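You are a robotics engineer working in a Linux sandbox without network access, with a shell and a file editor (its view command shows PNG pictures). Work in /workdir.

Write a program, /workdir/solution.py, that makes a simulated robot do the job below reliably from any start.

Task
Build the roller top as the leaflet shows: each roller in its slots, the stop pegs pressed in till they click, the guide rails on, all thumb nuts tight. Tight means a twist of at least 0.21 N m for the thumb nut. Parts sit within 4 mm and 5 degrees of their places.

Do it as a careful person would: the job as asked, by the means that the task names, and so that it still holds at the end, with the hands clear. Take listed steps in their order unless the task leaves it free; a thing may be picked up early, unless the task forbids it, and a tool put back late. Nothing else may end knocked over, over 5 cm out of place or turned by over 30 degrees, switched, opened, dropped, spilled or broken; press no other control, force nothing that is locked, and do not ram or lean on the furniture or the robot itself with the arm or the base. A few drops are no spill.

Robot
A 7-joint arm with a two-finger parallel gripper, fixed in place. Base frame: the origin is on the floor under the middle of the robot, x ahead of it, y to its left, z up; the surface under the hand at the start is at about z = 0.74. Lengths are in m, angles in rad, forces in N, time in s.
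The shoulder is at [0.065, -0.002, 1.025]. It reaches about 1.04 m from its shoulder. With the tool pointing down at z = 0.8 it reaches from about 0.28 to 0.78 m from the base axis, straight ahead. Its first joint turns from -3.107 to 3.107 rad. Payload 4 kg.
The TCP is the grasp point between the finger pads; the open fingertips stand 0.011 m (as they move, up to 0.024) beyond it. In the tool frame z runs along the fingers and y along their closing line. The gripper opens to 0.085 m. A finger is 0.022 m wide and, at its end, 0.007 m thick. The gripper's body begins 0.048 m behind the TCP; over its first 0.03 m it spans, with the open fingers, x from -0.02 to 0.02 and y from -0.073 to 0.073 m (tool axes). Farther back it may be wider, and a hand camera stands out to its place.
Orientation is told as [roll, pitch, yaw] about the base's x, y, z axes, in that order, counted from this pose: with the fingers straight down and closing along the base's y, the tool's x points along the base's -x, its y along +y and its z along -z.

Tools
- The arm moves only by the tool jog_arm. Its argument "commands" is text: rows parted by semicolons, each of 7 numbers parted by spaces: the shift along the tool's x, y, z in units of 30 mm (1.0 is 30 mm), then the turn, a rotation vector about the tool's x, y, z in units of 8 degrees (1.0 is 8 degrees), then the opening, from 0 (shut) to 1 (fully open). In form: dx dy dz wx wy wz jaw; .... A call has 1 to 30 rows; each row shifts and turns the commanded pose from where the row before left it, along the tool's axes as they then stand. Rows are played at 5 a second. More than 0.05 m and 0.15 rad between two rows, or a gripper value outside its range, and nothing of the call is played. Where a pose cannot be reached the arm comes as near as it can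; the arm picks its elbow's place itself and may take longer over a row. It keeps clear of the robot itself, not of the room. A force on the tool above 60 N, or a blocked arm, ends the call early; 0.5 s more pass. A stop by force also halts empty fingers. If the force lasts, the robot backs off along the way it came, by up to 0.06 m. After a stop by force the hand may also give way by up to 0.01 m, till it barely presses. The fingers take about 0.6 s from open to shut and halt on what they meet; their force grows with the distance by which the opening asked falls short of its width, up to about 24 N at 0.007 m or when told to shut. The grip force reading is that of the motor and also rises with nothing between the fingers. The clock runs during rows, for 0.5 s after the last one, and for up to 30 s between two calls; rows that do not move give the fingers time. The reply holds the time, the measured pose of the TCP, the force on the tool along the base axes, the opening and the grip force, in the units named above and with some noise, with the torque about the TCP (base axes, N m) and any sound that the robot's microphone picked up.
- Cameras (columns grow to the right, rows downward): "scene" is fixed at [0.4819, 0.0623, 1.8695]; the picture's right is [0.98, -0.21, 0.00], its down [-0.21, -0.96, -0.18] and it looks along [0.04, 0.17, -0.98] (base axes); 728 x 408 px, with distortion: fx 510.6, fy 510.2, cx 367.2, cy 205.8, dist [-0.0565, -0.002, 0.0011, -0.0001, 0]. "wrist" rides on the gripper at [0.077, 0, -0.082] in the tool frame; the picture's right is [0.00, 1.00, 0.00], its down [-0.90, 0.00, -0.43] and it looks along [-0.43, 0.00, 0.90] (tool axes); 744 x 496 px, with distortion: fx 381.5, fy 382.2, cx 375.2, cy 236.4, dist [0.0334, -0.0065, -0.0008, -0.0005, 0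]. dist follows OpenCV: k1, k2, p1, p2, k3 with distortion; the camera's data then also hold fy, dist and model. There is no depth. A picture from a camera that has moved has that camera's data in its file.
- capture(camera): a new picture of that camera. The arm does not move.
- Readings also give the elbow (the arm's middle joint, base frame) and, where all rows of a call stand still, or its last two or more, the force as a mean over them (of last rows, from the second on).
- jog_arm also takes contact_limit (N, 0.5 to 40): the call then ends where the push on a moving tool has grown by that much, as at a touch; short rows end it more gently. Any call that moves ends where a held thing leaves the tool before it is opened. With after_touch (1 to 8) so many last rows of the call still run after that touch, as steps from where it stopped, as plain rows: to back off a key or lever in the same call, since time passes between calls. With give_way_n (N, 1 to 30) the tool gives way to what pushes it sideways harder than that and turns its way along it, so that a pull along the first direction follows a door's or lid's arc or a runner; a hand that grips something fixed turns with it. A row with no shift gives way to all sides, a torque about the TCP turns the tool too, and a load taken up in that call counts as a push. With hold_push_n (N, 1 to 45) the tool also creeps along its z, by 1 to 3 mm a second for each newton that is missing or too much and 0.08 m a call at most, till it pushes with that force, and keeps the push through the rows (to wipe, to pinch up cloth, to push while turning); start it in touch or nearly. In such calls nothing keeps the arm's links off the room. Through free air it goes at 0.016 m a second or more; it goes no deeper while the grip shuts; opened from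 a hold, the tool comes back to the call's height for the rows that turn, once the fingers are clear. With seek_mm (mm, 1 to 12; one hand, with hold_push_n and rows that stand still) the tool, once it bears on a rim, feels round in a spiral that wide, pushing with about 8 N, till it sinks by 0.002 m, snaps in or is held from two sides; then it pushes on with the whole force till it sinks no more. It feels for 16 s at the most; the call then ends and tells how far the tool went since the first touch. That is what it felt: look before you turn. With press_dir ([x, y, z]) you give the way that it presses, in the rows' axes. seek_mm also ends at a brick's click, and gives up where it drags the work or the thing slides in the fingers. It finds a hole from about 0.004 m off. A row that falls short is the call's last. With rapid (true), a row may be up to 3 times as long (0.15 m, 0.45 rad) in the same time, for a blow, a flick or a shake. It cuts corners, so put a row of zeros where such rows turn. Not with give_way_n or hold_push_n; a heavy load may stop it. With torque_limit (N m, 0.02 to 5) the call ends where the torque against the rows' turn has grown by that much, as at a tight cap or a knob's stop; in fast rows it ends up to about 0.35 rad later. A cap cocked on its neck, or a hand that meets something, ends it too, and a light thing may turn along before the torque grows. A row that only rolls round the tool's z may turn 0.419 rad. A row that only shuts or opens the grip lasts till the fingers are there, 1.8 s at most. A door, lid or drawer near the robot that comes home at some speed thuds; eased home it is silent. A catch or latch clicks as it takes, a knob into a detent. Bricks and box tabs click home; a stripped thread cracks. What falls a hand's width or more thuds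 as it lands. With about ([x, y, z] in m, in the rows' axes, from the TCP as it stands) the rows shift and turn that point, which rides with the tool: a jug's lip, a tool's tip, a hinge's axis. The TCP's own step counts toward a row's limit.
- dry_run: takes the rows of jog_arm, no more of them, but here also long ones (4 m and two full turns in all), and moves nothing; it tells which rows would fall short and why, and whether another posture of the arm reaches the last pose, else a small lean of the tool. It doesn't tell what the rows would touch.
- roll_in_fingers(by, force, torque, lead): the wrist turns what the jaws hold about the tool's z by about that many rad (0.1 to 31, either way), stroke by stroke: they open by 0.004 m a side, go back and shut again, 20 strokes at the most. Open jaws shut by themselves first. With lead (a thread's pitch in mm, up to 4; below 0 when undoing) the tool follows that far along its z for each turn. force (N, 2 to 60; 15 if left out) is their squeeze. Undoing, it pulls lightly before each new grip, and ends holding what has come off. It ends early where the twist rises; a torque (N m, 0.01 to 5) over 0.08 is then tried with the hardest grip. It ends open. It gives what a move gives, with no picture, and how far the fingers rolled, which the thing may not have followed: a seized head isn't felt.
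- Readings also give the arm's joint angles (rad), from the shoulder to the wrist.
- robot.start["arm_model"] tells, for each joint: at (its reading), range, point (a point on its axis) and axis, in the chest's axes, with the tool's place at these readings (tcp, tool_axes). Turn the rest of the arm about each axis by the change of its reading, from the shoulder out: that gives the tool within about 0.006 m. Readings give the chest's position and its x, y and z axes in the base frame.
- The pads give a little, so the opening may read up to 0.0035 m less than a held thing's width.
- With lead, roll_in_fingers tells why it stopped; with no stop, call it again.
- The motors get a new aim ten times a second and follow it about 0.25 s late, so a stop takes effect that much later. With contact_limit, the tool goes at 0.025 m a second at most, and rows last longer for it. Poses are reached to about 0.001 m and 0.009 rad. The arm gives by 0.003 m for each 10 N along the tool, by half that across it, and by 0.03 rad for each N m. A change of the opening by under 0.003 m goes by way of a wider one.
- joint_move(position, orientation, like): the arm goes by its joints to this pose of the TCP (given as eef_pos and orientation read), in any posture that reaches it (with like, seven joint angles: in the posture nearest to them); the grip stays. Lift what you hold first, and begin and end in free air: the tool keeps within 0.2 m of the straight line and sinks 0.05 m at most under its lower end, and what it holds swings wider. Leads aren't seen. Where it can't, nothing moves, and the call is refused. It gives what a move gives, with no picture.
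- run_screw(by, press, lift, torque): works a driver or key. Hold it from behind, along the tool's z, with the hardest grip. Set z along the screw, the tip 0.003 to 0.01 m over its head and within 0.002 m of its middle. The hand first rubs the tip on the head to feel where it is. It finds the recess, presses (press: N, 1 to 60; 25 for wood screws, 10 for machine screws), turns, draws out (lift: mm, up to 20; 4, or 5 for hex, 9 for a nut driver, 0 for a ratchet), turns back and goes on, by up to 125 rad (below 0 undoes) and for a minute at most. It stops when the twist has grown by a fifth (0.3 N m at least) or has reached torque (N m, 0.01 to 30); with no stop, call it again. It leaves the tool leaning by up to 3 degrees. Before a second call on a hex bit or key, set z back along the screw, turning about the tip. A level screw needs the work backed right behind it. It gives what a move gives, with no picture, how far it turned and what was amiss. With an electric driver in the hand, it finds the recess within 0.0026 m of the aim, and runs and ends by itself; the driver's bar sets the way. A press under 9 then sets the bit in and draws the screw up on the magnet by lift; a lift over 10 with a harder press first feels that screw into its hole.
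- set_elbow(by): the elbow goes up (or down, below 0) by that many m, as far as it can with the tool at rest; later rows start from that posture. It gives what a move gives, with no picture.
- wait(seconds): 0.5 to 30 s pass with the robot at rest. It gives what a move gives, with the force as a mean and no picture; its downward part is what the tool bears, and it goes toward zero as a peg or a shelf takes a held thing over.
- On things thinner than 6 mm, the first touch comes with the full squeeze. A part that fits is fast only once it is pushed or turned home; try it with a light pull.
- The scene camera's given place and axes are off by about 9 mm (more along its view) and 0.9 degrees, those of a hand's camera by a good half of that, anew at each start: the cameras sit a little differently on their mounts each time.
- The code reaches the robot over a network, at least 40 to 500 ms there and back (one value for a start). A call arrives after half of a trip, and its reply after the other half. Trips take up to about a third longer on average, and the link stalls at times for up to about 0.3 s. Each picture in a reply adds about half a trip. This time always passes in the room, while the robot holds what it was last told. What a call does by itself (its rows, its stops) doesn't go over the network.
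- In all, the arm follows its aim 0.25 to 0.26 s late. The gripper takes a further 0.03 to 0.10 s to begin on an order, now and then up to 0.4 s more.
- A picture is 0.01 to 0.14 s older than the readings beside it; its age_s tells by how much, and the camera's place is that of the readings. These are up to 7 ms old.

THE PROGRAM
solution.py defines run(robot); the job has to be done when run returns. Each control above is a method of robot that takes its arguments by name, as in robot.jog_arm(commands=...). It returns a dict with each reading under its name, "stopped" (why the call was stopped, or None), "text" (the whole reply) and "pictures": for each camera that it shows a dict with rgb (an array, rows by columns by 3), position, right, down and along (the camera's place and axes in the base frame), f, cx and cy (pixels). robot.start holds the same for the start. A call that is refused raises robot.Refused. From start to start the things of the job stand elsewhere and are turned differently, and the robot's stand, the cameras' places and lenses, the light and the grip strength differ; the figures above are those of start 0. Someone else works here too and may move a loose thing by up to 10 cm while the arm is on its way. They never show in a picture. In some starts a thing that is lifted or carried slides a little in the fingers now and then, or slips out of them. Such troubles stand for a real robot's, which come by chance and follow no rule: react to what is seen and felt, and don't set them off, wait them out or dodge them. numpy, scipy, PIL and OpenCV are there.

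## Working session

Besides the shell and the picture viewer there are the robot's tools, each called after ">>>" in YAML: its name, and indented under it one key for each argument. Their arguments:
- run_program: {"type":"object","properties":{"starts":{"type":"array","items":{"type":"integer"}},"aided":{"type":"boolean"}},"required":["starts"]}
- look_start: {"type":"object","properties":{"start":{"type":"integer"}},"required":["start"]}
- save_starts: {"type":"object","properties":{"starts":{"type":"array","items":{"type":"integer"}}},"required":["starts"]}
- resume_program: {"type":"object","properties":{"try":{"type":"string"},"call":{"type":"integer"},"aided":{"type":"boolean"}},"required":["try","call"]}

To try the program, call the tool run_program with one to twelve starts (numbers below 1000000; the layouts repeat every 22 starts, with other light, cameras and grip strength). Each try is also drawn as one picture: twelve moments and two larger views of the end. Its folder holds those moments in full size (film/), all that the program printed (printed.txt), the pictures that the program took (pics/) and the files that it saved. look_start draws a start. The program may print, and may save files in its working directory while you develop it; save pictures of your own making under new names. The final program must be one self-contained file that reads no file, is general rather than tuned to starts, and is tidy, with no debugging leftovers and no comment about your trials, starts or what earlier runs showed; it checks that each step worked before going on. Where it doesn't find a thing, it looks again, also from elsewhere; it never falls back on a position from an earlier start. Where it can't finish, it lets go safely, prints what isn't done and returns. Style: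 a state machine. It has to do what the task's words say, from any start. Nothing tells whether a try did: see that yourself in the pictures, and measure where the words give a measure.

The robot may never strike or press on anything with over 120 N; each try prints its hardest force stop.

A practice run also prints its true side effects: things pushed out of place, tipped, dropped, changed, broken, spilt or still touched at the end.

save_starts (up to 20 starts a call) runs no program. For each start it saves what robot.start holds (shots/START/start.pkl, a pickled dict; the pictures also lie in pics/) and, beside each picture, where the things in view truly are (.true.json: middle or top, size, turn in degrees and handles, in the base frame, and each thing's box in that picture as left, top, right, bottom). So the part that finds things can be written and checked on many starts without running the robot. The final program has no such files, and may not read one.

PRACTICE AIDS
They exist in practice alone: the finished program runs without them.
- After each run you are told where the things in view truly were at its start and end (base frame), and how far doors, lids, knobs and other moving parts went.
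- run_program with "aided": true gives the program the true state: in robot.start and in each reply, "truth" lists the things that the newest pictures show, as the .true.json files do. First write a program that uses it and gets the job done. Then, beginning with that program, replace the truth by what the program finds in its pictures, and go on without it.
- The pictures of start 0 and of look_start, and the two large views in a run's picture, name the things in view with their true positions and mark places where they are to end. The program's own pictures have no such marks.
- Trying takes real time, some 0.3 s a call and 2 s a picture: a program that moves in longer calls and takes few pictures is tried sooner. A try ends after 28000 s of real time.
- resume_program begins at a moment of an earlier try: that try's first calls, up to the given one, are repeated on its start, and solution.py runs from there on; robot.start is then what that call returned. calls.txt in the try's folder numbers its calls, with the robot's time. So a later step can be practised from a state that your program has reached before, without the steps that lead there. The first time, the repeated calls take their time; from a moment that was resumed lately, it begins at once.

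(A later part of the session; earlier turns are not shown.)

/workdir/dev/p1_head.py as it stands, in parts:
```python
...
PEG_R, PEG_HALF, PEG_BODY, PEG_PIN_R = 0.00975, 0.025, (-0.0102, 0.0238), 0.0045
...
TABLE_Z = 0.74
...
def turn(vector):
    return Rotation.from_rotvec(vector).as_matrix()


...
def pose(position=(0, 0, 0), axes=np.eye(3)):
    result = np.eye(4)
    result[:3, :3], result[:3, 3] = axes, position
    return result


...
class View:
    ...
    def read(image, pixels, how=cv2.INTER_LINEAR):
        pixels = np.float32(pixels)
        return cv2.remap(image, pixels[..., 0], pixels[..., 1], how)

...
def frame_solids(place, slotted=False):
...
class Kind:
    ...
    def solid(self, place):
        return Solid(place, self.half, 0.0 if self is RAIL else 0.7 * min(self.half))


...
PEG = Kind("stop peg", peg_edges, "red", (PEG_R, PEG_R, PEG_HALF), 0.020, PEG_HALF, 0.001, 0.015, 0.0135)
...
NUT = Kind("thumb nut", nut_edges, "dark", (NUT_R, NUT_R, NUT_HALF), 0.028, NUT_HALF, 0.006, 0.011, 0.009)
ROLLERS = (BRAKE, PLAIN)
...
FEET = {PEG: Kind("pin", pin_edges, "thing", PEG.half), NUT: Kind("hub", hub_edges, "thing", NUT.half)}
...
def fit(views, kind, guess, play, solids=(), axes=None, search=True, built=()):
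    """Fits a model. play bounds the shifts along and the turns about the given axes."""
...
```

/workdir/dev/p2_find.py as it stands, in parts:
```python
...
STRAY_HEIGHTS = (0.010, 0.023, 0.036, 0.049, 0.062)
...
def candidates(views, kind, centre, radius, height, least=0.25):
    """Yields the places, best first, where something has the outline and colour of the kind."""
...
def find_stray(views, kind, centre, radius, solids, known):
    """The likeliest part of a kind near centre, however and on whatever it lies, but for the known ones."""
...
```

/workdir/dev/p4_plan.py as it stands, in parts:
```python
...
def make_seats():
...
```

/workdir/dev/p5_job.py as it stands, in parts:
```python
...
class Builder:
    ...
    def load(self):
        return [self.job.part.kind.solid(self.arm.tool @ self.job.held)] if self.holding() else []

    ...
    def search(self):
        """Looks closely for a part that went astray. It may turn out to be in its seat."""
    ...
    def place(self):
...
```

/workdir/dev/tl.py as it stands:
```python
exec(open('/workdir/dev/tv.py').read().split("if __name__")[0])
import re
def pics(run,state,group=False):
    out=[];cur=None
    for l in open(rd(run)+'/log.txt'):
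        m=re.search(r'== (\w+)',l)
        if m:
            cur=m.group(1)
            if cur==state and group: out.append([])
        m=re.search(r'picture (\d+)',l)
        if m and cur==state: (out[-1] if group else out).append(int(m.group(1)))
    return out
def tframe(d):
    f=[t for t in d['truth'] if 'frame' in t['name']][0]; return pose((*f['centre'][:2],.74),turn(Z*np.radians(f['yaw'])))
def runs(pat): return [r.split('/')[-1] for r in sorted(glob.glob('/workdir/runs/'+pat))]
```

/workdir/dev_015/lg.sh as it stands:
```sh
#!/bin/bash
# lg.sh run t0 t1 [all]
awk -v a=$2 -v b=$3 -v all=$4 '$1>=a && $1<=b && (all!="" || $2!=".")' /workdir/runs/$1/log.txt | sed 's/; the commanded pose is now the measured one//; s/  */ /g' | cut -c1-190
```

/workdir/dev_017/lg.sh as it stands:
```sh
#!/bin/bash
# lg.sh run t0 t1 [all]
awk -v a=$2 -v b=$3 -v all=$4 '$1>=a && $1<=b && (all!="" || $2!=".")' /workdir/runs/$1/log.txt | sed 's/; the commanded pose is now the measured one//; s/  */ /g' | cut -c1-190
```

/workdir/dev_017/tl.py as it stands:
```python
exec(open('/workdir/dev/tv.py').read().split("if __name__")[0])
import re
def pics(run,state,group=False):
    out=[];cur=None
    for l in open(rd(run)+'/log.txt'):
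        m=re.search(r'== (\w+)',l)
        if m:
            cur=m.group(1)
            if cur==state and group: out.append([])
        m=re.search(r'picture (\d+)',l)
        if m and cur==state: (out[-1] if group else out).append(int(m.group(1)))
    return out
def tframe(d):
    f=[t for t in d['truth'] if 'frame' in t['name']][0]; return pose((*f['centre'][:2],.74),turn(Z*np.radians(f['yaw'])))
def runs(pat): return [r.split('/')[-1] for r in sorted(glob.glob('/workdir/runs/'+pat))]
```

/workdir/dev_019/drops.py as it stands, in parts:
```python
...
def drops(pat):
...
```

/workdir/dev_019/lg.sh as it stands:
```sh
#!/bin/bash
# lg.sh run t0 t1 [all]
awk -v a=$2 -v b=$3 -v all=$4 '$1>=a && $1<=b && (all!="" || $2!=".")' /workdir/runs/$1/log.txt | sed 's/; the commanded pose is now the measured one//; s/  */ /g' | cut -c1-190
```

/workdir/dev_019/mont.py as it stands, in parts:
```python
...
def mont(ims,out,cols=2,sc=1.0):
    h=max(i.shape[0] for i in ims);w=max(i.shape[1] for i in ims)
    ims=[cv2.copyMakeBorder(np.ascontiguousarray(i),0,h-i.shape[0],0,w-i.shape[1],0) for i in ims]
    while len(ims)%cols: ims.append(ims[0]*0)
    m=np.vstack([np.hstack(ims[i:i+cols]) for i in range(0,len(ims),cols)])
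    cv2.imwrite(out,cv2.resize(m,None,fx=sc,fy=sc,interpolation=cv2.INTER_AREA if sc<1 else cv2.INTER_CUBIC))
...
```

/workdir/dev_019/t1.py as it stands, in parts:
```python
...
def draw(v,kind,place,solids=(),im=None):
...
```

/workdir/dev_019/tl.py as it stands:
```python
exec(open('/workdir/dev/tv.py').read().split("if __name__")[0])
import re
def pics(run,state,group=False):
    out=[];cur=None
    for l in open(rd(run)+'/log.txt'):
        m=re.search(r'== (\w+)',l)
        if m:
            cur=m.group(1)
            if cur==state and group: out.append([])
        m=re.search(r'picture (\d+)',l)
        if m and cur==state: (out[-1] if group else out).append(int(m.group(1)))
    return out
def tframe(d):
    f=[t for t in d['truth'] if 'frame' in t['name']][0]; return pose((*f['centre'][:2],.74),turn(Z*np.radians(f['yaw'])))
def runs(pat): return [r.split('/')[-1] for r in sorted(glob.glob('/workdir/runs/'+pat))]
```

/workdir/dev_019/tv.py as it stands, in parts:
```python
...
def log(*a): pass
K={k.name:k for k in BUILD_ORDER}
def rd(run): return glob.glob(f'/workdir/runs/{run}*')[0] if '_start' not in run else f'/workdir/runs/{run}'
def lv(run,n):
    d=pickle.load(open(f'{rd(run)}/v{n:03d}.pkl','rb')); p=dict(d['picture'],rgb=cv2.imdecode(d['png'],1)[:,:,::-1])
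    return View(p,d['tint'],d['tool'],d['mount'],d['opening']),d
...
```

View /workdir/dev/v/a.png

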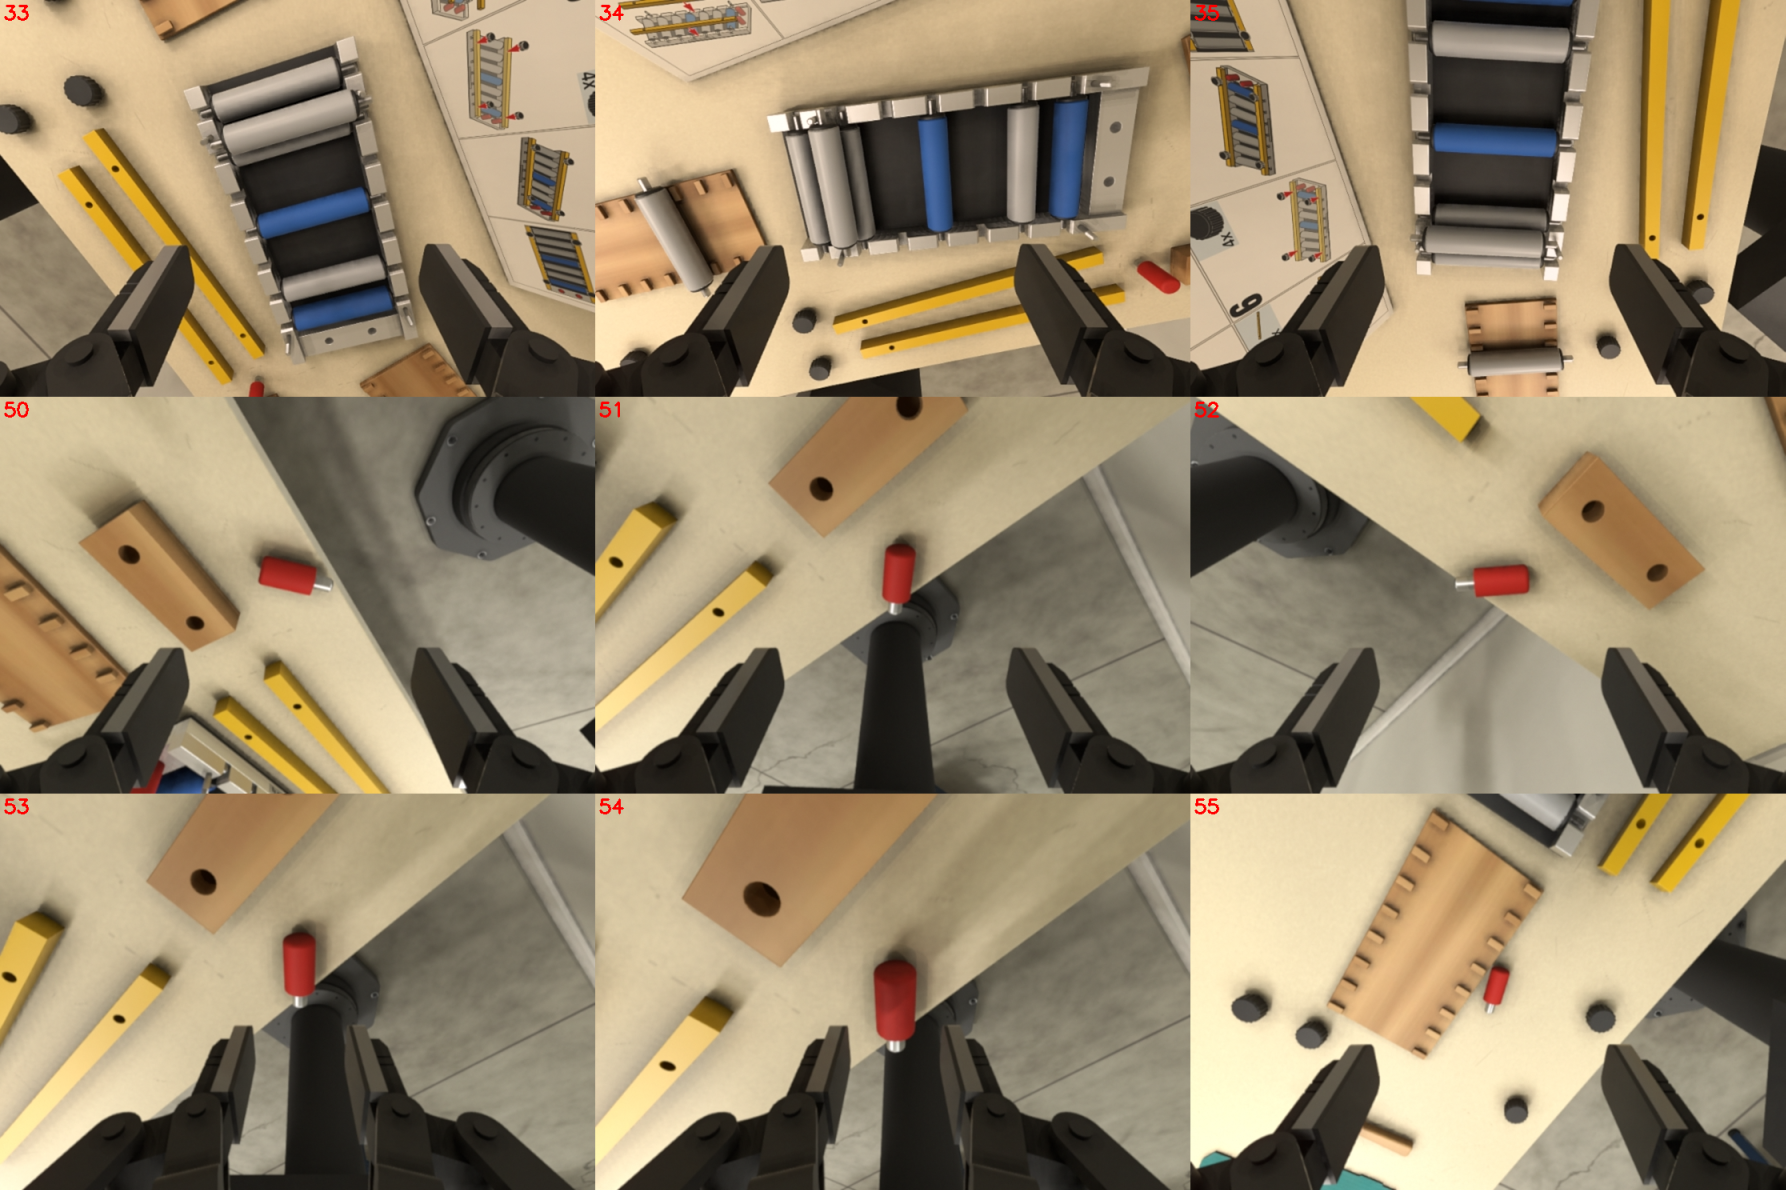

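```bash
cd /workdir && dev/lg.sh 021_start192 574 640 | cut -c1-170; dev/lg.sh 021_start192 1140 1200| cut -c1-170; dev/lg.sh 021_start187 528 528.5 | grep -E "cand plain"; dev/lg.sh 021_start189 360 360.1 | grep -E "ranked|lean"; python3 dev/tv.py 3 0.8 021_start192:$(python3 - <<'E'
import re
L=open('/workdir/runs/021_start192/log.txt').read().split('DROPPED thumb nut')[1]
print(','.join(re.findall(r'picture (\d+)',L)[0:6]))
E
)
```

```text
 574.0 DROPPED thumb nut 0.4274 [0.3812 0.4836 0.8268] [-0.3086 -0.0479 0.0868] 0
 574.0 TROUBLE injected
 574.0 == RECOVER (thumb nut the rear left stud)
 576.2 == SEARCH None
 578.6 picture 74
 582.7 picture 75
 586.7 picture 76
 586.7 frame (0.8874 0.8914 0.8914) 906 [0.6116 0.9042 -0 0 -0 2.31]
 586.7 ranked ((60.00 0.7292 -5.76e-09) (54.00 0.6458 -1.046e-08) (28.00 0.7014 2.359e-08) (27.50 0.5818 -1.34e-08))
 586.7 leaning 43.00 0.7222 -0.0321
 586.7 leaning 32.00 0.7917 -0.348
 586.7 leaning 49.00 0.7153 -0.01998
 586.7 stray? thumb nut 0.9286 33.00 [0.2951 0.4727 0.7527] 1 -5.76e-09
 586.7 ranked ((-1.00 0.5 -2.036e-08) (-5.00 0.4722 -5.004e-08) (-9.00 0.4861 -6.459e-08) (-23.00 0.4677 1.187e-08))
 586.7 leaning 42.00 0.7431 -0.05253
 586.7 leaning 36.00 0.7153 -0.05558
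 586.7 leaning -19.00 0.5347 0.1404
 586.7 stray? thumb nut 0.627 35.00 [0.2956 0.4727 0.7534] 1 -0.05253
 586.7 ranked ((17.50 0.8667 -1.00) (6.50 0.6857 8.678e-09) (4.00 0.1667 -1.227e-09) (3.00 0.575 -1.276e-08))
 586.7 stray? thumb nut 0.604 5.50 [0.5522 0.4328 0.7514] 2 -1.00
 586.7 ranked ((-7.50 0.3604 3.32e-09) (-17.50 0.506 -1.00) (-30.50 0.4135 -5.14e-08) (-36.50 0.3586 -1.782e-08))
 586.7 leaning -30.50 0.3238 0.0263
 586.7 leaning -19.50 0.3814 -0.8648
 586.7 leaning -15.00 0.381 0.2459
 586.7 stray? thumb nut 0.5526 -15.50 [0.5404 0.4509 0.7728] 1 3.32e-09
 586.7 stray [0.2956 0.4727 0.7534] 1 -0.05253 (true-est [-1.60 -0.7 -0.4] -104.00 44)
 606.9 picture 77
 611.0 picture 78
 615.0 picture 79
 615.0 frame (0.7027 0.6986 0.6543) 52 [0.4741 -0.2976 0 0 0 0.5932]
 615.0 ranked ((10.00 0.5244 1.306e-08) (-7.50 0.4638 1.00) (-10.00 0.4583 5.424e-08) (-15.50 0.4061 3.738e-09))
 615.0 leaning 8.00 0.5764 -0.06256
 615.0 leaning -10.00 0.4558 0.8617
 615.0 leaning -1.00 0.5069 0.03461
 615.0 stray? thumb nut 0.9164 4.00 [0.2959 0.4727 0.7542] 1 1.306e-08
 615.0 ranked ((-44.50 0.2829 1.00) (-49.50 0.2788 -5.179e-08) (-67.00 0.1768 -4.778e-08) (-69.00 0.2283 -2.215e-08))
 615.0 leaning 6.00 0.5288 0.9704
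 615.0 leaning -50.00 0.2683 0.1644
 615.0 leaning -31.50 0.3333 0.4628
 615.0 stray? thumb nut 0.3793 6.00 [0.2934 0.4719 0.7521] 0 0.9704
 615.0 ranked ((-69.00 0.2153 -6.119e-09) (-80.50 0.1073 1.00) (-81.00 0.2037 1.895e-08) (-93.00 0.122 7.827e-08))
 615.0 leaning -73.00 0.2292 -0.06977
 615.0 leaning -87.00 0.1893 0.8644
 615.0 leaning -82.50 0.184 0.01956
 615.0 stray? thumb nut 0.2355 -41.00 [0.2847 0.4804 0.7784] 1 -6.119e-09
 615.0 ranked ((-54.00 0.1957 2.614e-08) (-65.00 0.2222 -2.255e-08) (-73.50 0.1636 5.43e-08) (-75.50 0.1758 1.129e-08))
 615.0 leaning -56.50 0.1838 -0.03949
 615.0 leaning -78.50 0.2364 0.0623
 615.0 leaning -67.00 0.1957 0.3905
 615.0 stray? thumb nut 0.2148 -56.00 [0.3104 0.4635 0.7812] 1 2.614e-08
 615.0 TROUBLE no thumb nut is found there
 615.0 == RECOVER None
 636.5 == SURVEY None
1141.5 == CHOOSE None
1141.5 job thumb nut the front left stud 8.12 [1.11 0.526 0.769 -0.5891 0.1 0] 0.046 [0.3085 0.7201 0.8172 -0.9431 0.1 0] [-0.0001 0 0.0188]
1141.5 == PICK (thumb nut the front left stud)
1141.5 elbow (0.3812 0.0592 1.29) (0.206 0.888 -0.862 1.47 0.71 1.11 -1.13)
1141.5 -> (0.3103 0.1236 1.34) (0.475 0.738 -0.325 1.48 0.258 0.965 -0.792)
1148.9 picture 101
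1148.9 part 0.5072 35 [1.04 0.4655 0.092 -0 0 0] (true-est [-1.20 -1.10 2.60] -104.00 44)
1150.8 picture 102
1150.8 part 0.4265 29 [1.26 0.6852 -0.0918 0 -0 -0] (true-est [-2.40 -1.80 2.70] -104.00 44)
1155.7 TROUBLE the fingers did not close on the thumb nut
1155.7 == RECOVER (thumb nut the front left stud)
1157.9 == SEARCH None
1161.6 picture 103
1165.5 picture 104
1169.6 picture 105
1169.6 frame (0.8118 0.8123 0.8123) 276 [-0.0861 1.06 -0 -0 -0 0.481]
1169.6 ranked ((36.00 0.5347 -6.771e-10) (32.50 0.654 1.00) (27.00 0.5903 1.309e-08) (16.00 0.5417 3.677e-08))
1169.6 leaning 28.00 0.7847 -0.3582
1169.6 leaning 59.50 0.7793 0.9633
1169.6 leaning 26.00 0.7222 -0.41
1169.6 stray? thumb nut 0.9446 59.50 [0.2933 0.4698 0.75] 0 0.9633
1169.6 ranked ((13.00 0.9583 -9.844e-09) (11.00 0.9583 8.8e-09) (3.50 0.4667 6.595e-10) (0.5 0.5135 -7.311e-09))
1169.6 stray? thumb nut 0.6211 11.00 [0.4657 0.3651 0.7519] 1 -9.844e-09
1169.6 ranked ((0 0.3971 1.003e-08) (-12.00 0.3226 4.442e-08) (-13.00 0.3871 -1.056e-08) (-13.50 0.3774 -7.581e-10))
1169.6 leaning -3.50 0.4638 0.0434
1169.6 leaning -14.00 0.2419 -0.003896
1169.6 leaning -0.5 0.3651 0.03113
1169.6 stray? thumb nut 0.5799 -7.00 [0.4406 0.3984 0.8069] 1 1.003e-08
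1169.6 ranked ((27.50 0.6303 1) (18.00 0.8056 -1) (-17.00 0.5141 1.222e-07) (-27.50 0.4417 4.236e-08))
1169.6 leaning 54.50 0.7559 0.9636
1169.6 leaning 27.00 0.8958 -0.9692
1169.6 leaning -39.00 0.4722 -0.03302
1169.6 stray? thumb nut 0.5755 54.50 [0.2933 0.4698 0.7501] 0 0.9636
1169.6 stray [0.2933 0.4698 0.75] 0 0.9633 (true-est [0.7 0.2 2.00] -110.00 46)
1169.6 elbow (0.2977 0.1692 1.33) (0.642 0.775 -0.93 1.32 0.531 1.28 0.965)
1169.6 -> (0.1886 0.1981 1.37) (1.02 0.602 -0.148 1.34 -0.016 1.18 1.37)
1190.8 picture 106
1195.0 picture 107
1199.0 picture 108
1199.0 frame (0.6667 0.7529 0.7529) 64 [-2.36 2.25 -0 0 -0 0.6851]
1199.0 ranked ((14.00 0.4722 1.436e-08) (3.00 0.4756 6.421e-08) (2.50 0.5121 1.00) (-13.00 0.4648 -2.512e-08))
1199.0 leaning 13.00 0.4931 -0.04322
1199.0 leaning 23.00 0.5694 -0.1043
1199.0 leaning -18.00 0.4198 0.8997
1199.0 stray? thumb nut 0.9012 -4.00 [0.295 0.4703 0.7531] 1 1.436e-08
1199.0 ranked ((-37.00 0.3125 1.47e-08) (-41.00 0.2986 -4.076e-08) (-42.50 0.3394 -5.33e-08) (-54.00 0.1806 -1))
1199.0 leaning -25.00 0.3403 -0.006046
1199.0 leaning -38.00 0.4236 -0.2792
1199.0 leaning -39.50 0.3333 -0.01175
1199.0 stray? thumb nut 0.3534 -27.00 [0.3029 0.4686 0.7669] 1 1.47e-08
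1199.0 ranked ((-93.00 0.07282 1.00) (-104.50 0.08108 -5.046e-09) (-107.00 0.1098 -2.884e-09) (-108.00 0.1042 1.341e-07))
1199.0 leaning -105.50 0.0878 0.9436
1199.0 leaning -111.50 0.07568 -0.08663
1199.0 leaning -89.50 0.1212 0.03403
1199.0 stray? thumb nut 0.2373 -88.00 [0.273 0.4928 0.7983] 0 1.00
1199.0 ranked ((-49.50 0.2486 -1.9e-07) (-57.50 0.2162 -1.1e-08) (-81.00 0.1068 1.00) (-83.50 0.2182 -1.546e-07))
1199.0 leaning -52.50 0.2432 0.0008383
1199.0 leaning -55.50 0.2162 0.01144
1199.0 leaning -87.50 0.1463 0.8773
1199.0 stray? thumb nut 0.2045 -46.50 [0.3091 0.4625 0.7801] 1 -1.9e-07
1199.0 TROUBLE no thumb nut is found there
1199.0 == RECOVER None
 528.4 cand plain roller 0.5998 0.6119 164 [0.5869 0.4525 0.7491]
 528.4 cand plain roller 0.563 0.7009 150 [0.7861 0.283 0.75]
 528.4 cand plain roller 0.4668 0.3255 97 [0.536 0.4927 0.7591]
 528.4 cand plain roller 0.4641 0.6821 191 [0.6403 0.4071 0.7491]
 360.0 ranked ((-36.00 0.7889 9.308e-08) (-37.00 0.7921 -1.801e-07) (-52.00 0.2222 1) (-71.00 0.3146 8.009e-11))
 360.0 leaning -28.00 0.7944 -0.00704
 360.0 leaning -37.00 0.8202 0.004371
 360.0 leaning -46.00 0.2444 0.9994
 360.0 ranked ((-41.00 0.25 1) (-73.00 0.2833 -6.249e-10) (-99.00 0.2833 7.001e-10) (-117.00 0.2056 -2.536e-08))
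 360.0 leaning -30.00 0.3 0.9965
 360.0 leaning -76.00 0.2778 0.0006887
 360.0 leaning -99.00 0.2833 -0.002676
 360.0 ranked ((-86.00 0.05556 1) (-100.00 0.118 2.731e-09) (-105.00 0.118 -1.026e-08) (-115.00 0.1193 -6.432e-09))
 360.0 leaning -91.00 0.06111 0.9831
 360.0 leaning -107.00 0.118 -0.02608
 360.0 leaning -105.00 0.118 -0.02665
 360.0 ranked ((-28.00 0.3833 2.454e-09) (-97.00 0.3556 -3.166e-09) (-101.00 0.1889 -1.537e-08) (-106.00 0.03333 1.00))
 360.0 leaning 86.00 0.7833 0.008153
 360.0 leaning -33.00 0.7389 -0.06785
 360.0 leaning -5.00 0.4056 0.01909
```

View /workdir/dev/v/a.png

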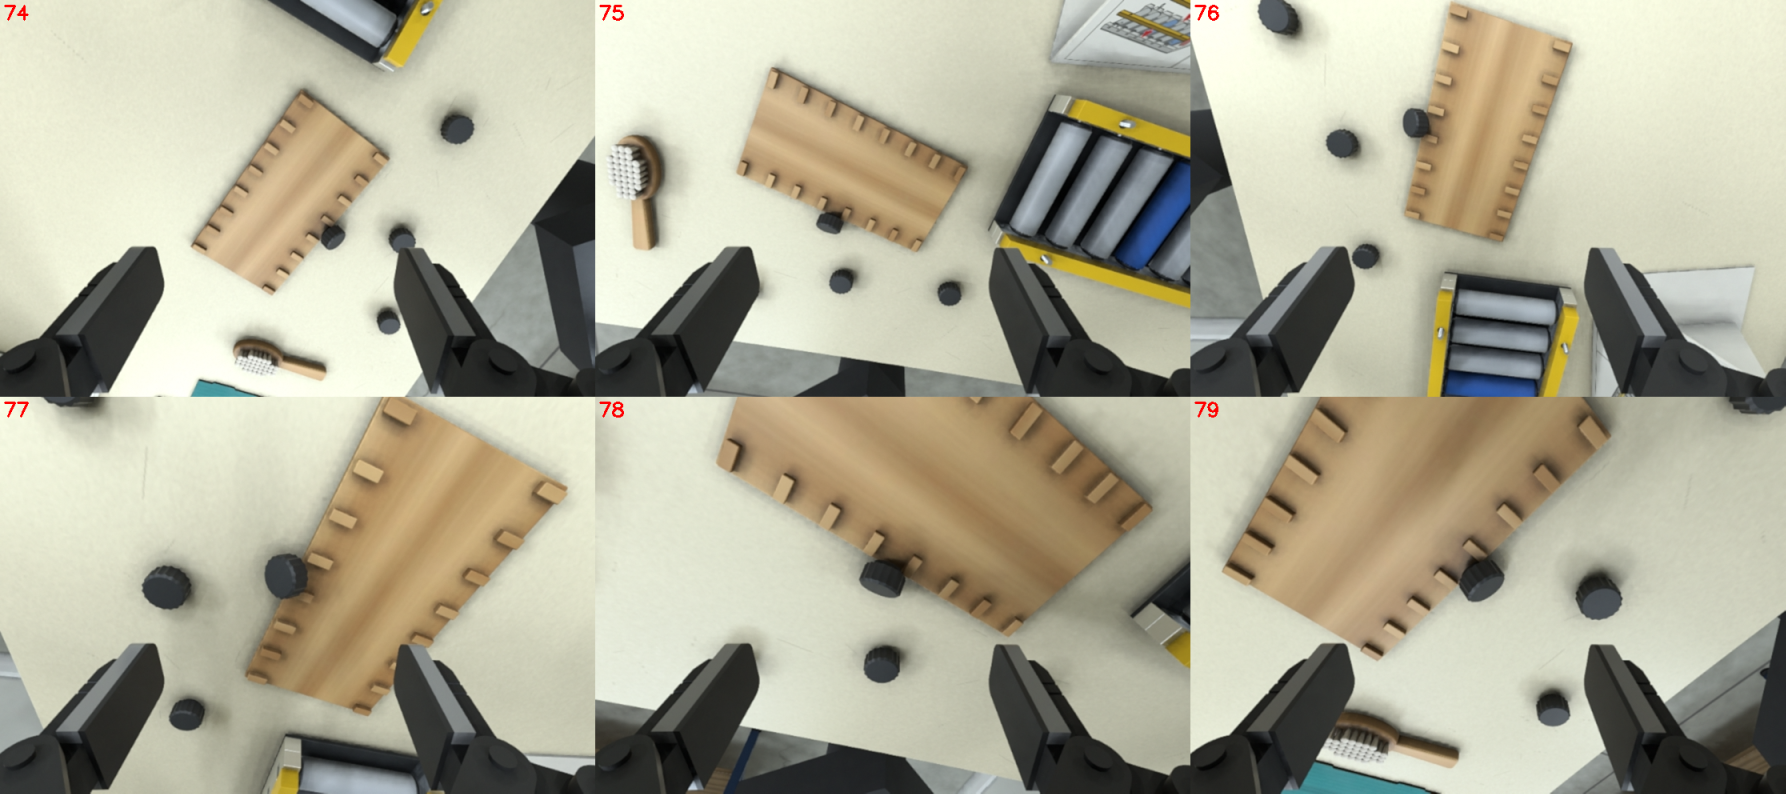

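```bash
cd /workdir && cat dev/tv.py | head -40; cat dev/t15.py; cat dev/drops.py
```

```text
import sys,pickle,time,glob; sys.path.insert(0,'/workdir/dev')
for _f in ('p1_head','p2_find','p3_arm','p4_plan','p5_job'): exec(open(f'/workdir/dev/{_f}.py').read())
from mont import mont
np.set_printoptions(precision=2,suppress=True,linewidth=200)
def log(*a): pass
K={k.name:k for k in BUILD_ORDER}
def rd(run): return glob.glob(f'/workdir/runs/{run}*')[0] if '_start' not in run else f'/workdir/runs/{run}'
def lv(run,n):
    d=pickle.load(open(f'{rd(run)}/v{n:03d}.pkl','rb')); p=dict(d['picture'],rgb=cv2.imdecode(d['png'],1)[:,:,::-1])
    return View(p,d['tint'],d['tool'],d['mount'],d['opening']),d
COL={'red':(0,0,255),'blue':(255,0,0),'yellow':(0,220,255),'grey':(255,255,255),'dark':(255,0,255),'wood':(0,90,150),'table':(60,110,60)}
def classes(v):
    im=sum(v.colour(k)[...,None]*np.array(c) for k,c in COL.items())*v.open[...,None]
    return np.uint8(np.clip(im,0,255))
def draw(v,kind,place,solids=(),zoom=3,half=None,base=None):
    im=np.ascontiguousarray(v.picture['rgb'][:,:,::-1] if base is None else base)
    im=cv2.resize(im,None,fx=zoom,fy=zoom,interpolation=cv2.INTER_CUBIC)
    p=profiles(v,kind,place,solids,2.5)
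    if p is not None:
        o,ok=p.peaks()
        for q,a,b in zip(v.project(p.points),o,ok):
            cv2.circle(im,tuple(np.int32((q+.5)*zoom)),2,(0,255,0) if b and abs(a)<1.1 else (0,255,255) if b else (0,0,255),-1)
    if half:
        c=np.int32(v.project(place[:3,3])*zoom); h=half*zoom; im=cv2.copyMakeBorder(im,h,h,h,h,0)[c[1]:c[1]+2*h,c[0]:c[0]+2*h]
    return im
def bgr(v): return np.ascontiguousarray(v.picture['rgb'][:,:,::-1])
def tplace(d,kind,near):
    t=min([t for t in d['truth'] if t['name']==kind.name],key=lambda t:np.linalg.norm(t['centre']-near[:3,3]))
    return pose(t['centre'],turn(Z*np.radians(t['yaw']+90*(kind in ROLLERS))))
if __name__=='__main__':
    ims=[]
    for a in sys.argv[3:]:
        run,ns=a.split(':')
        for n in ns.split(','):
            v,d=lv(run,int(n.rstrip('c'))); im=classes(v) if n.endswith('c') else bgr(v); cv2.putText(im,n,(4,24),0,.8,(0,0,255),2); ims.append(im)
    mont(ims,'/workdir/dev/v/a.png',int(sys.argv[1]),float(sys.argv[2]))
exec(open('/workdir/dev/drops.py').read())
import os
D=drops('01[89]*')
sel=sys.argv[1]
idx=[i for i,d in enumerate(D) if sel in d['kind'].name] if not sel[0].isdigit() else list(map(int,sel.split(',')))
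if len(sys.argv)>2 and sys.argv[2]=='v':
    def log(*a): print('    ',*a)
ims=[]
for i in idx:
    d=D[i]; kind=d['kind']; vs=[lv(d['run'],n) for n in d['n'][:3]]; views=[v for v,_ in vs]; p=vs[1][1]; frame=p['frame']
    ts=[]
    for _,q in vs:
        for t in q['truth']:
            if t['name']==kind.name and all(np.linalg.norm(np.array(t['centre'])-u['centre'])>0.01 for u in ts): ts.append(t)
    allt=[t for _,q in vs for t in q['truth'] if t['name'] in K]
    seated=[s for s in make_seats() if any(t['name']==s.kind.name and np.linalg.norm(t['centre']-(frame@s.local)[:3,3])<0.004 for t in allt)]
    ts=[t for t in ts if not any(s.kind is kind and np.linalg.norm(t['centre']-(frame@s.local)[:3,3])<0.004 for s in seated)]
    # the dropped one: not where a part was before the drop
    before=[t for n in range(max(d['n'][0]-12,1),d['n'][0]-1) for t in lv(d['run'],n)[1]['truth'] or [] if t['name']==kind.name]
    new=[t for t in ts if all(np.linalg.norm(np.array(t['centre'])-u['centre'])>0.004 for u in before)] or ts
    if not new: print(i,'unseen'); continue
    t=min(new,key=lambda t:np.linalg.norm(t['centre'][:2]-d['point'][:2]))
    known=[kind.solid(pose(u['centre'],turn(Z*np.radians(u['yaw']+90*(kind in ROLLERS))))) for u in ts if u is not t]+[kind.solid(frame@s.local) for s in seated if s.kind is kind]
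    solids=frame_solids(frame)+[s.kind.solid(frame@s.local) for s in seated]
    t0=time.time(); part=find_stray(views,kind,d['point'],0.16,solids,known)
    s='%d %s %s off %.0f z %.3f tilt %s'%(i,d['run'],kind.name,1e3*np.linalg.norm((t['centre']-d['point'])[:2]),t['centre'][2]-.74,t.get('tilt'))
    if part is None: print(s,'NONE',round(time.time()-t0,1))
    else: print(s,'| err',((part.place[:3,3]-t['centre'])*1e3).round(1),'tilt %.0f'%np.degrees(np.arccos(np.clip(part.place[2,2],-1,1))),'q',part.quarters,'%.1fs'%(time.time()-t0))
    place=pose(t['centre']) if part is None else part.place
    for v in views:
        h=int(36+14*(kind is not NUT)+350*kind.half[0]*(2 if kind.long else 0)); base=None
        if part is not None and kind in FEET:
            base=bgr(v).copy()
        im=draw(v,kind,place,solids,zoom=3,half=h)
        if part is not None and kind in FEET:
            im2=draw(v,FEET[kind],place,solids,zoom=3,half=h)
            if im2.shape==im.shape and im.size: m=(im2[...,0]==0)&(im2.max(2)==255); im[m]=im2[m]
        if im.shape[0]!=im.shape[1] or not im.size: im=np.zeros((200,200,3),np.uint8)
        im=cv2.resize(im,(200,200),interpolation=cv2.INTER_AREA); cv2.putText(im,str(i),(2,12),0,.45,(255,0,255),1); ims.append(im)
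    sys.stdout.flush()
mont(ims,'/workdir/dev/v/%s.png'%(sys.argv[3] if len(sys.argv)>3 else 'a'),9,1)
exec(open('/workdir/dev/tl.py').read())
def drops(pat):
    out=[]
    for r in runs(pat):
        cur=None
        for l in open(rd(r)+'/log.txt'):
            m=re.search(r'DROPPED (\w+ \w+) (\S+) \[(.*?)\]',l)
            if m: cur=dict(run=r,kind=K[m.group(1)],point=np.array(m.group(3).split(),float),n=[])
            m=re.search(r'picture (\d+)',l)
            if m and cur: cur['n'].append(int(m.group(1)))
            if 'LANDED' in l and cur: out.append(cur); cur=None
    return out
```

```bash
cd /workdir && cat > dev/t20.py <<'E'
exec(open('/workdir/dev/tl.py').read())
vs=[lv('021_start189',n) for n in (50,51,52)]; views=[v for v,_ in vs]
kind=PEG; frame=vs[0][1]['frame']; solids=frame_solids(frame)
leads=[lead for h in STRAY_HEIGHTS for lead in itertools.islice(candidates(views,kind,np.array([.5864,.0498,.75]),.03,TABLE_Z+h,.12),3)]
lead=max(leads,key=lambda l:l[0])[1]; print(lead[:3,3])
body=np.mean(PEG_BODY)
for yaw in np.arange(12)*np.pi/6:
    g=lead@pose(axes=turn(Z*yaw)@turn(Y*-np.pi/2))@pose(-body*Z)
    r=fit(views,kind,g,(.008,.008,.008,0,0,.3),solids,np.eye(3)); f=fit(views,FEET[kind],r.place,(.002,.002,.002,0,0,0),solids)
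    print('%.2f'%yaw,r.found,r.tried,(r.place[:3,3]*1e3),r.place[:3,2],f.found,f.tried,(f.place-r.place)[:3,3]*1e3)
E
python3 dev/t20.py
```

```text
[0.6  0.05 0.75]
0.00 56 178 [609.07  49.06 750.5 ] [-1. -0.  0.] 7 134 [-0.1  -0.76  0.07]
0.52 141 178 [599.47  49.03 750.54] [-1. -0. -0.] 26 139 [ 1.58  0.32 -0.06]
1.05 23 180 [601.86  44.85 750.42] [-0.55 -0.83  0.  ] 10 139 [-0.06 -0.3  -0.12]
1.57 38 178 [601.25  63.42 746.07] [ 0.04 -1.    0.  ] 0 113 [0. 0. 0.]
2.09 19 180 [594.07  64.14 750.28] [ 0.58 -0.81 -0.  ] 0 110 [0. 0. 0.]
2.62 40 180 [587.12  56.53 749.83] [ 0.93 -0.37 -0.  ] 14 112 [-1.69 -0.92 -0.28]
3.14 56 178 [595.27  49.04 750.49] [1. 0. 0.] 33 104 [ 3.4  -0.66  0.1 ]
3.67 34 180 [588.32  42.4  749.1 ] [ 0.71  0.7  -0.  ] 32 110 [2.79 1.41 0.61]
4.19 23 180 [595.84  33.29 750.25] [ 0.47  0.88 -0.  ] 22 110 [-0.28  3.18 -0.4 ]
4.71 36 178 [601.86  49.84 746.13] [-0.05  1.   -0.  ] 14 114 [ 0.39 -0.96 -0.47]
5.24 32 178 [601.68  52.67 749.67] [-0.06  1.   -0.  ] 12 125 [1.2  0.56 0.03]
5.76 141 178 [599.47  49.01 750.53] [-1. -0.  0.] 23 136 [ 1.56  0.57 -0.14]
```

```bash
cd /workdir && cat > dev/cases.py <<'E'
exec(open('/workdir/dev/drops.py').read())
def case(run,kind,ns,point):
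    vs=[lv(run,n) for n in ns]; frame=vs[1][1]['frame']; ts=[]
    for _,q in vs:
        for t in q['truth']:
            if t['name']==kind.name and all(np.linalg.norm(np.array(t['centre'])-u['centre'])>0.01 for u in ts): ts.append(t)
    allt=[t for _,q in vs for t in q['truth'] if t['name'] in K]
    seated=[k for k,s in enumerate(make_seats()) if any(t['name']==s.kind.name and np.linalg.norm(t['centre']-(frame@s.local)[:3,3])<0.004 for t in allt)]
    S=make_seats()
    ts=[t for t in ts if not any(S[k].kind is kind and np.linalg.norm(t['centre']-(frame@S[k].local)[:3,3])<0.004 for k in seated)]
    before=[t for n in range(max(ns[0]-12,1),ns[0]-1) for t in lv(run,n)[1]['truth'] or [] if t['name']==kind.name]
    new=[t for t in ts if all(np.linalg.norm(np.array(t['centre'])-u['centre'])>0.004 for u in before)] or ts
    if not new: return None
    t=min(new if len(ns)==3 else ts,key=lambda t:np.linalg.norm(t['centre'][:2]-point[:2]))
    return dict(run=run,kind=kind.name,ns=ns,point=point,frame=frame,true=t,others=[u for u in ts if u is not t],seated=seated)
C=[]
for d in drops('01[89]*'):
    C.append(case(d['run'],d['kind'],d['n'][:3],d['point']))
for r in runs(sys.argv[1]):
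    L=open(rd(r)+'/log.txt').read()
    for m in re.finditer(r'== SEARCH.*?(?=\n *\S+ == )',L,re.S):
        s=m.group(0); ns=list(map(int,re.findall(r'picture (\d+)',s))); k=re.search(r'stray\? (\w+ \w+)',s)
        if not k: continue
        for part in (ns[:3],ns)[:1+(len(ns)==6)]:
            v,_=lv(r,part[-2]); a=v.camera[:3,2]; point=v.eye+a*(0.76-v.eye[2])/a[2]
            c=case(r,K[k.group(1)],part,point)
            if c and not any(o and o['run']==r and len(o['ns'])==len(part) and np.linalg.norm(np.array(o['true']['centre'])-c['true']['centre'])<0.002 for o in C): C.append(c)
C=[c for c in C if c]; pickle.dump(C,open('/workdir/dev/cases.pkl','wb')); print(len(C))
E
python3 dev/cases.py '02[01]*'
cat > dev/t21.py <<'E'
exec(open('/workdir/dev/tl.py').read())
C=pickle.load(open('/workdir/dev/cases.pkl','rb')); S=make_seats()
sel=sys.argv[1]
idx=[i for i,c in enumerate(C) if sel in c['kind']] if not sel[0].isdigit() else list(map(int,sel.split(',')))
if 'v' in sys.argv[2:]:
    def log(*a): print('    ',*a)
if '0' in sys.argv[2:]: idx=idx[0::2]
if '1' in sys.argv[2:]: idx=idx[1::2]
ims=[]
for i in idx:
    c=C[i]; kind=K[c['kind']]; views=[lv(c['run'],n)[0] for n in c['ns']]; frame=c['frame']; t=c['true']; seated=[S[k] for k in c['seated']]
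    known=[kind.solid(pose(u['centre'],turn(Z*np.radians(u['yaw']+90*(kind in ROLLERS))))) for u in c['others']]+[kind.solid(frame@s.local) for s in seated if s.kind is kind]
    solids=frame_solids(frame)+[s.kind.solid(frame@s.local) for s in seated]
    six=len(views)==6
    t0=time.time(); part=find_stray(views,kind,np.array(t['centre']) if six else c['point'],0.03 if six else 0.17,solids,known)
    s='%3d %s %s n%d off %3.0f z %.3f tilt %3s'%(i,c['run'][2:3]+c['run'][-3:],kind.name,len(views),1e3*np.linalg.norm((t['centre']-c['point'])[:2]),t['centre'][2]-.74,t.get('tilt'))
    if part is None: print(s,'NONE BAD',round(time.time()-t0,1))
    else:
        e=(part.place[:3,3]-t['centre'])*1e3; tilt=np.degrees(np.arccos(np.clip(part.place[2,2],-1,1)))
        bad=np.linalg.norm(e[:2])>2.3 or abs(e[2])>3.5 or (not kind.long and abs(tilt-t['tilt'])>20)
        print(s,'| err',e.round(1),'tilt %.0f'%tilt,'q',part.quarters,'%.1fs'%(time.time()-t0),'BAD'*bool(bad))
    if 'p' in sys.argv[2:]:
      place=pose(t['centre']) if part is None else part.place
      for v in views[-3:]:
        h=int(36+14*(kind is not NUT)+350*kind.half[0]*(2 if kind.long else 0))+15*six
        im=draw(v,kind,place,solids,zoom=3,half=h)
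        if im.shape[0]!=im.shape[1] or not im.size: im=np.zeros((200,200,3),np.uint8)
        im=cv2.resize(im,(200,200),interpolation=cv2.INTER_AREA); cv2.putText(im,str(i),(2,12),0,.45,(255,0,255),1); ims.append(im)
    sys.stdout.flush()
if ims: mont(ims,'/workdir/dev/v/a.png',9,1)
E
export OMP_NUM_THREADS=1 OPENBLAS_NUM_THREADS=1; (python3 dev/t21.py nut > dev/v/old_nut.txt &  python3 dev/t21.py peg > dev/v/old_peg.txt; wait); grep -c . dev/v/old_*.txt; grep BAD dev/v/old_nut.txt dev/v/old_peg.txt | cut -d: -f2
```

```text
169
dev/v/old_nut.txt:55
dev/v/old_peg.txt:50
 31 8158 thumb nut n3 off 170 z 0.013 tilt  85 | err [-2.7  0.3  2.6] tilt 90 q 1 17.8s BAD
 46 9163 thumb nut n3 off  63 z 0.035 tilt 135 | err [-1.8  0.3  1.8] tilt 90 q 1 14.3s BAD
 50 9164 thumb nut n3 off 108 z 0.037 tilt  66 NONE BAD 12.2
 52 9164 thumb nut n3 off  87 z 0.037 tilt  34 NONE BAD 13.5
 57 9165 thumb nut n3 off  67 z 0.019 tilt  85 | err [-2.5  2.2  2.9] tilt 96 q 1 11.2s BAD
 65 9166 thumb nut n3 off  37 z 0.035 tilt 127 NONE BAD 10.8
 66 9166 thumb nut n3 off 256 z 0.013 tilt  85 NONE BAD 10.8
 75 9168 thumb nut n3 off 220 z 0.013 tilt  85 NONE BAD 11.3
 81 9169 thumb nut n3 off  19 z 0.014 tilt  87 NONE BAD 11.5
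 88 9172 thumb nut n3 off 143 z 0.011 tilt  20 NONE BAD 14.9
 89 9172 thumb nut n3 off 173 z 0.013 tilt  85 | err [-0.9  3.2  0.3] tilt 90 q 1 10.9s BAD
 90 9172 thumb nut n3 off  79 z 0.012 tilt  25 NONE BAD 11.5
155 1192 thumb nut n3 off  86 z 0.013 tilt  44 | err [2.  0.8 0.9] tilt 94 q 1 10.3s BAD
156 1192 thumb nut n6 off   8 z 0.013 tilt  44 | err [-1.3 -0.3 -0.1] tilt 20 q 0 24.8s BAD
157 1192 thumb nut n3 off   8 z 0.012 tilt  46 | err [-0.6 -0.2 -2. ] tilt 15 q 0 11.5s BAD
158 1192 thumb nut n6 off   9 z 0.012 tilt  46 | err [-0.7 -0.1 -1. ] tilt 15 q 0 12.0s BAD
159 1192 thumb nut n3 off 162 z 0.013 tilt  85 | err [-3.3 -0.2 -0.4] tilt 90 q 1 11.8s BAD
  5 8151 stop peg n3 off  43 z 0.017 tilt  90 NONE BAD 15.8
 84 9170 stop peg n3 off  53 z 0.014 tilt  66 NONE BAD 15.2
```

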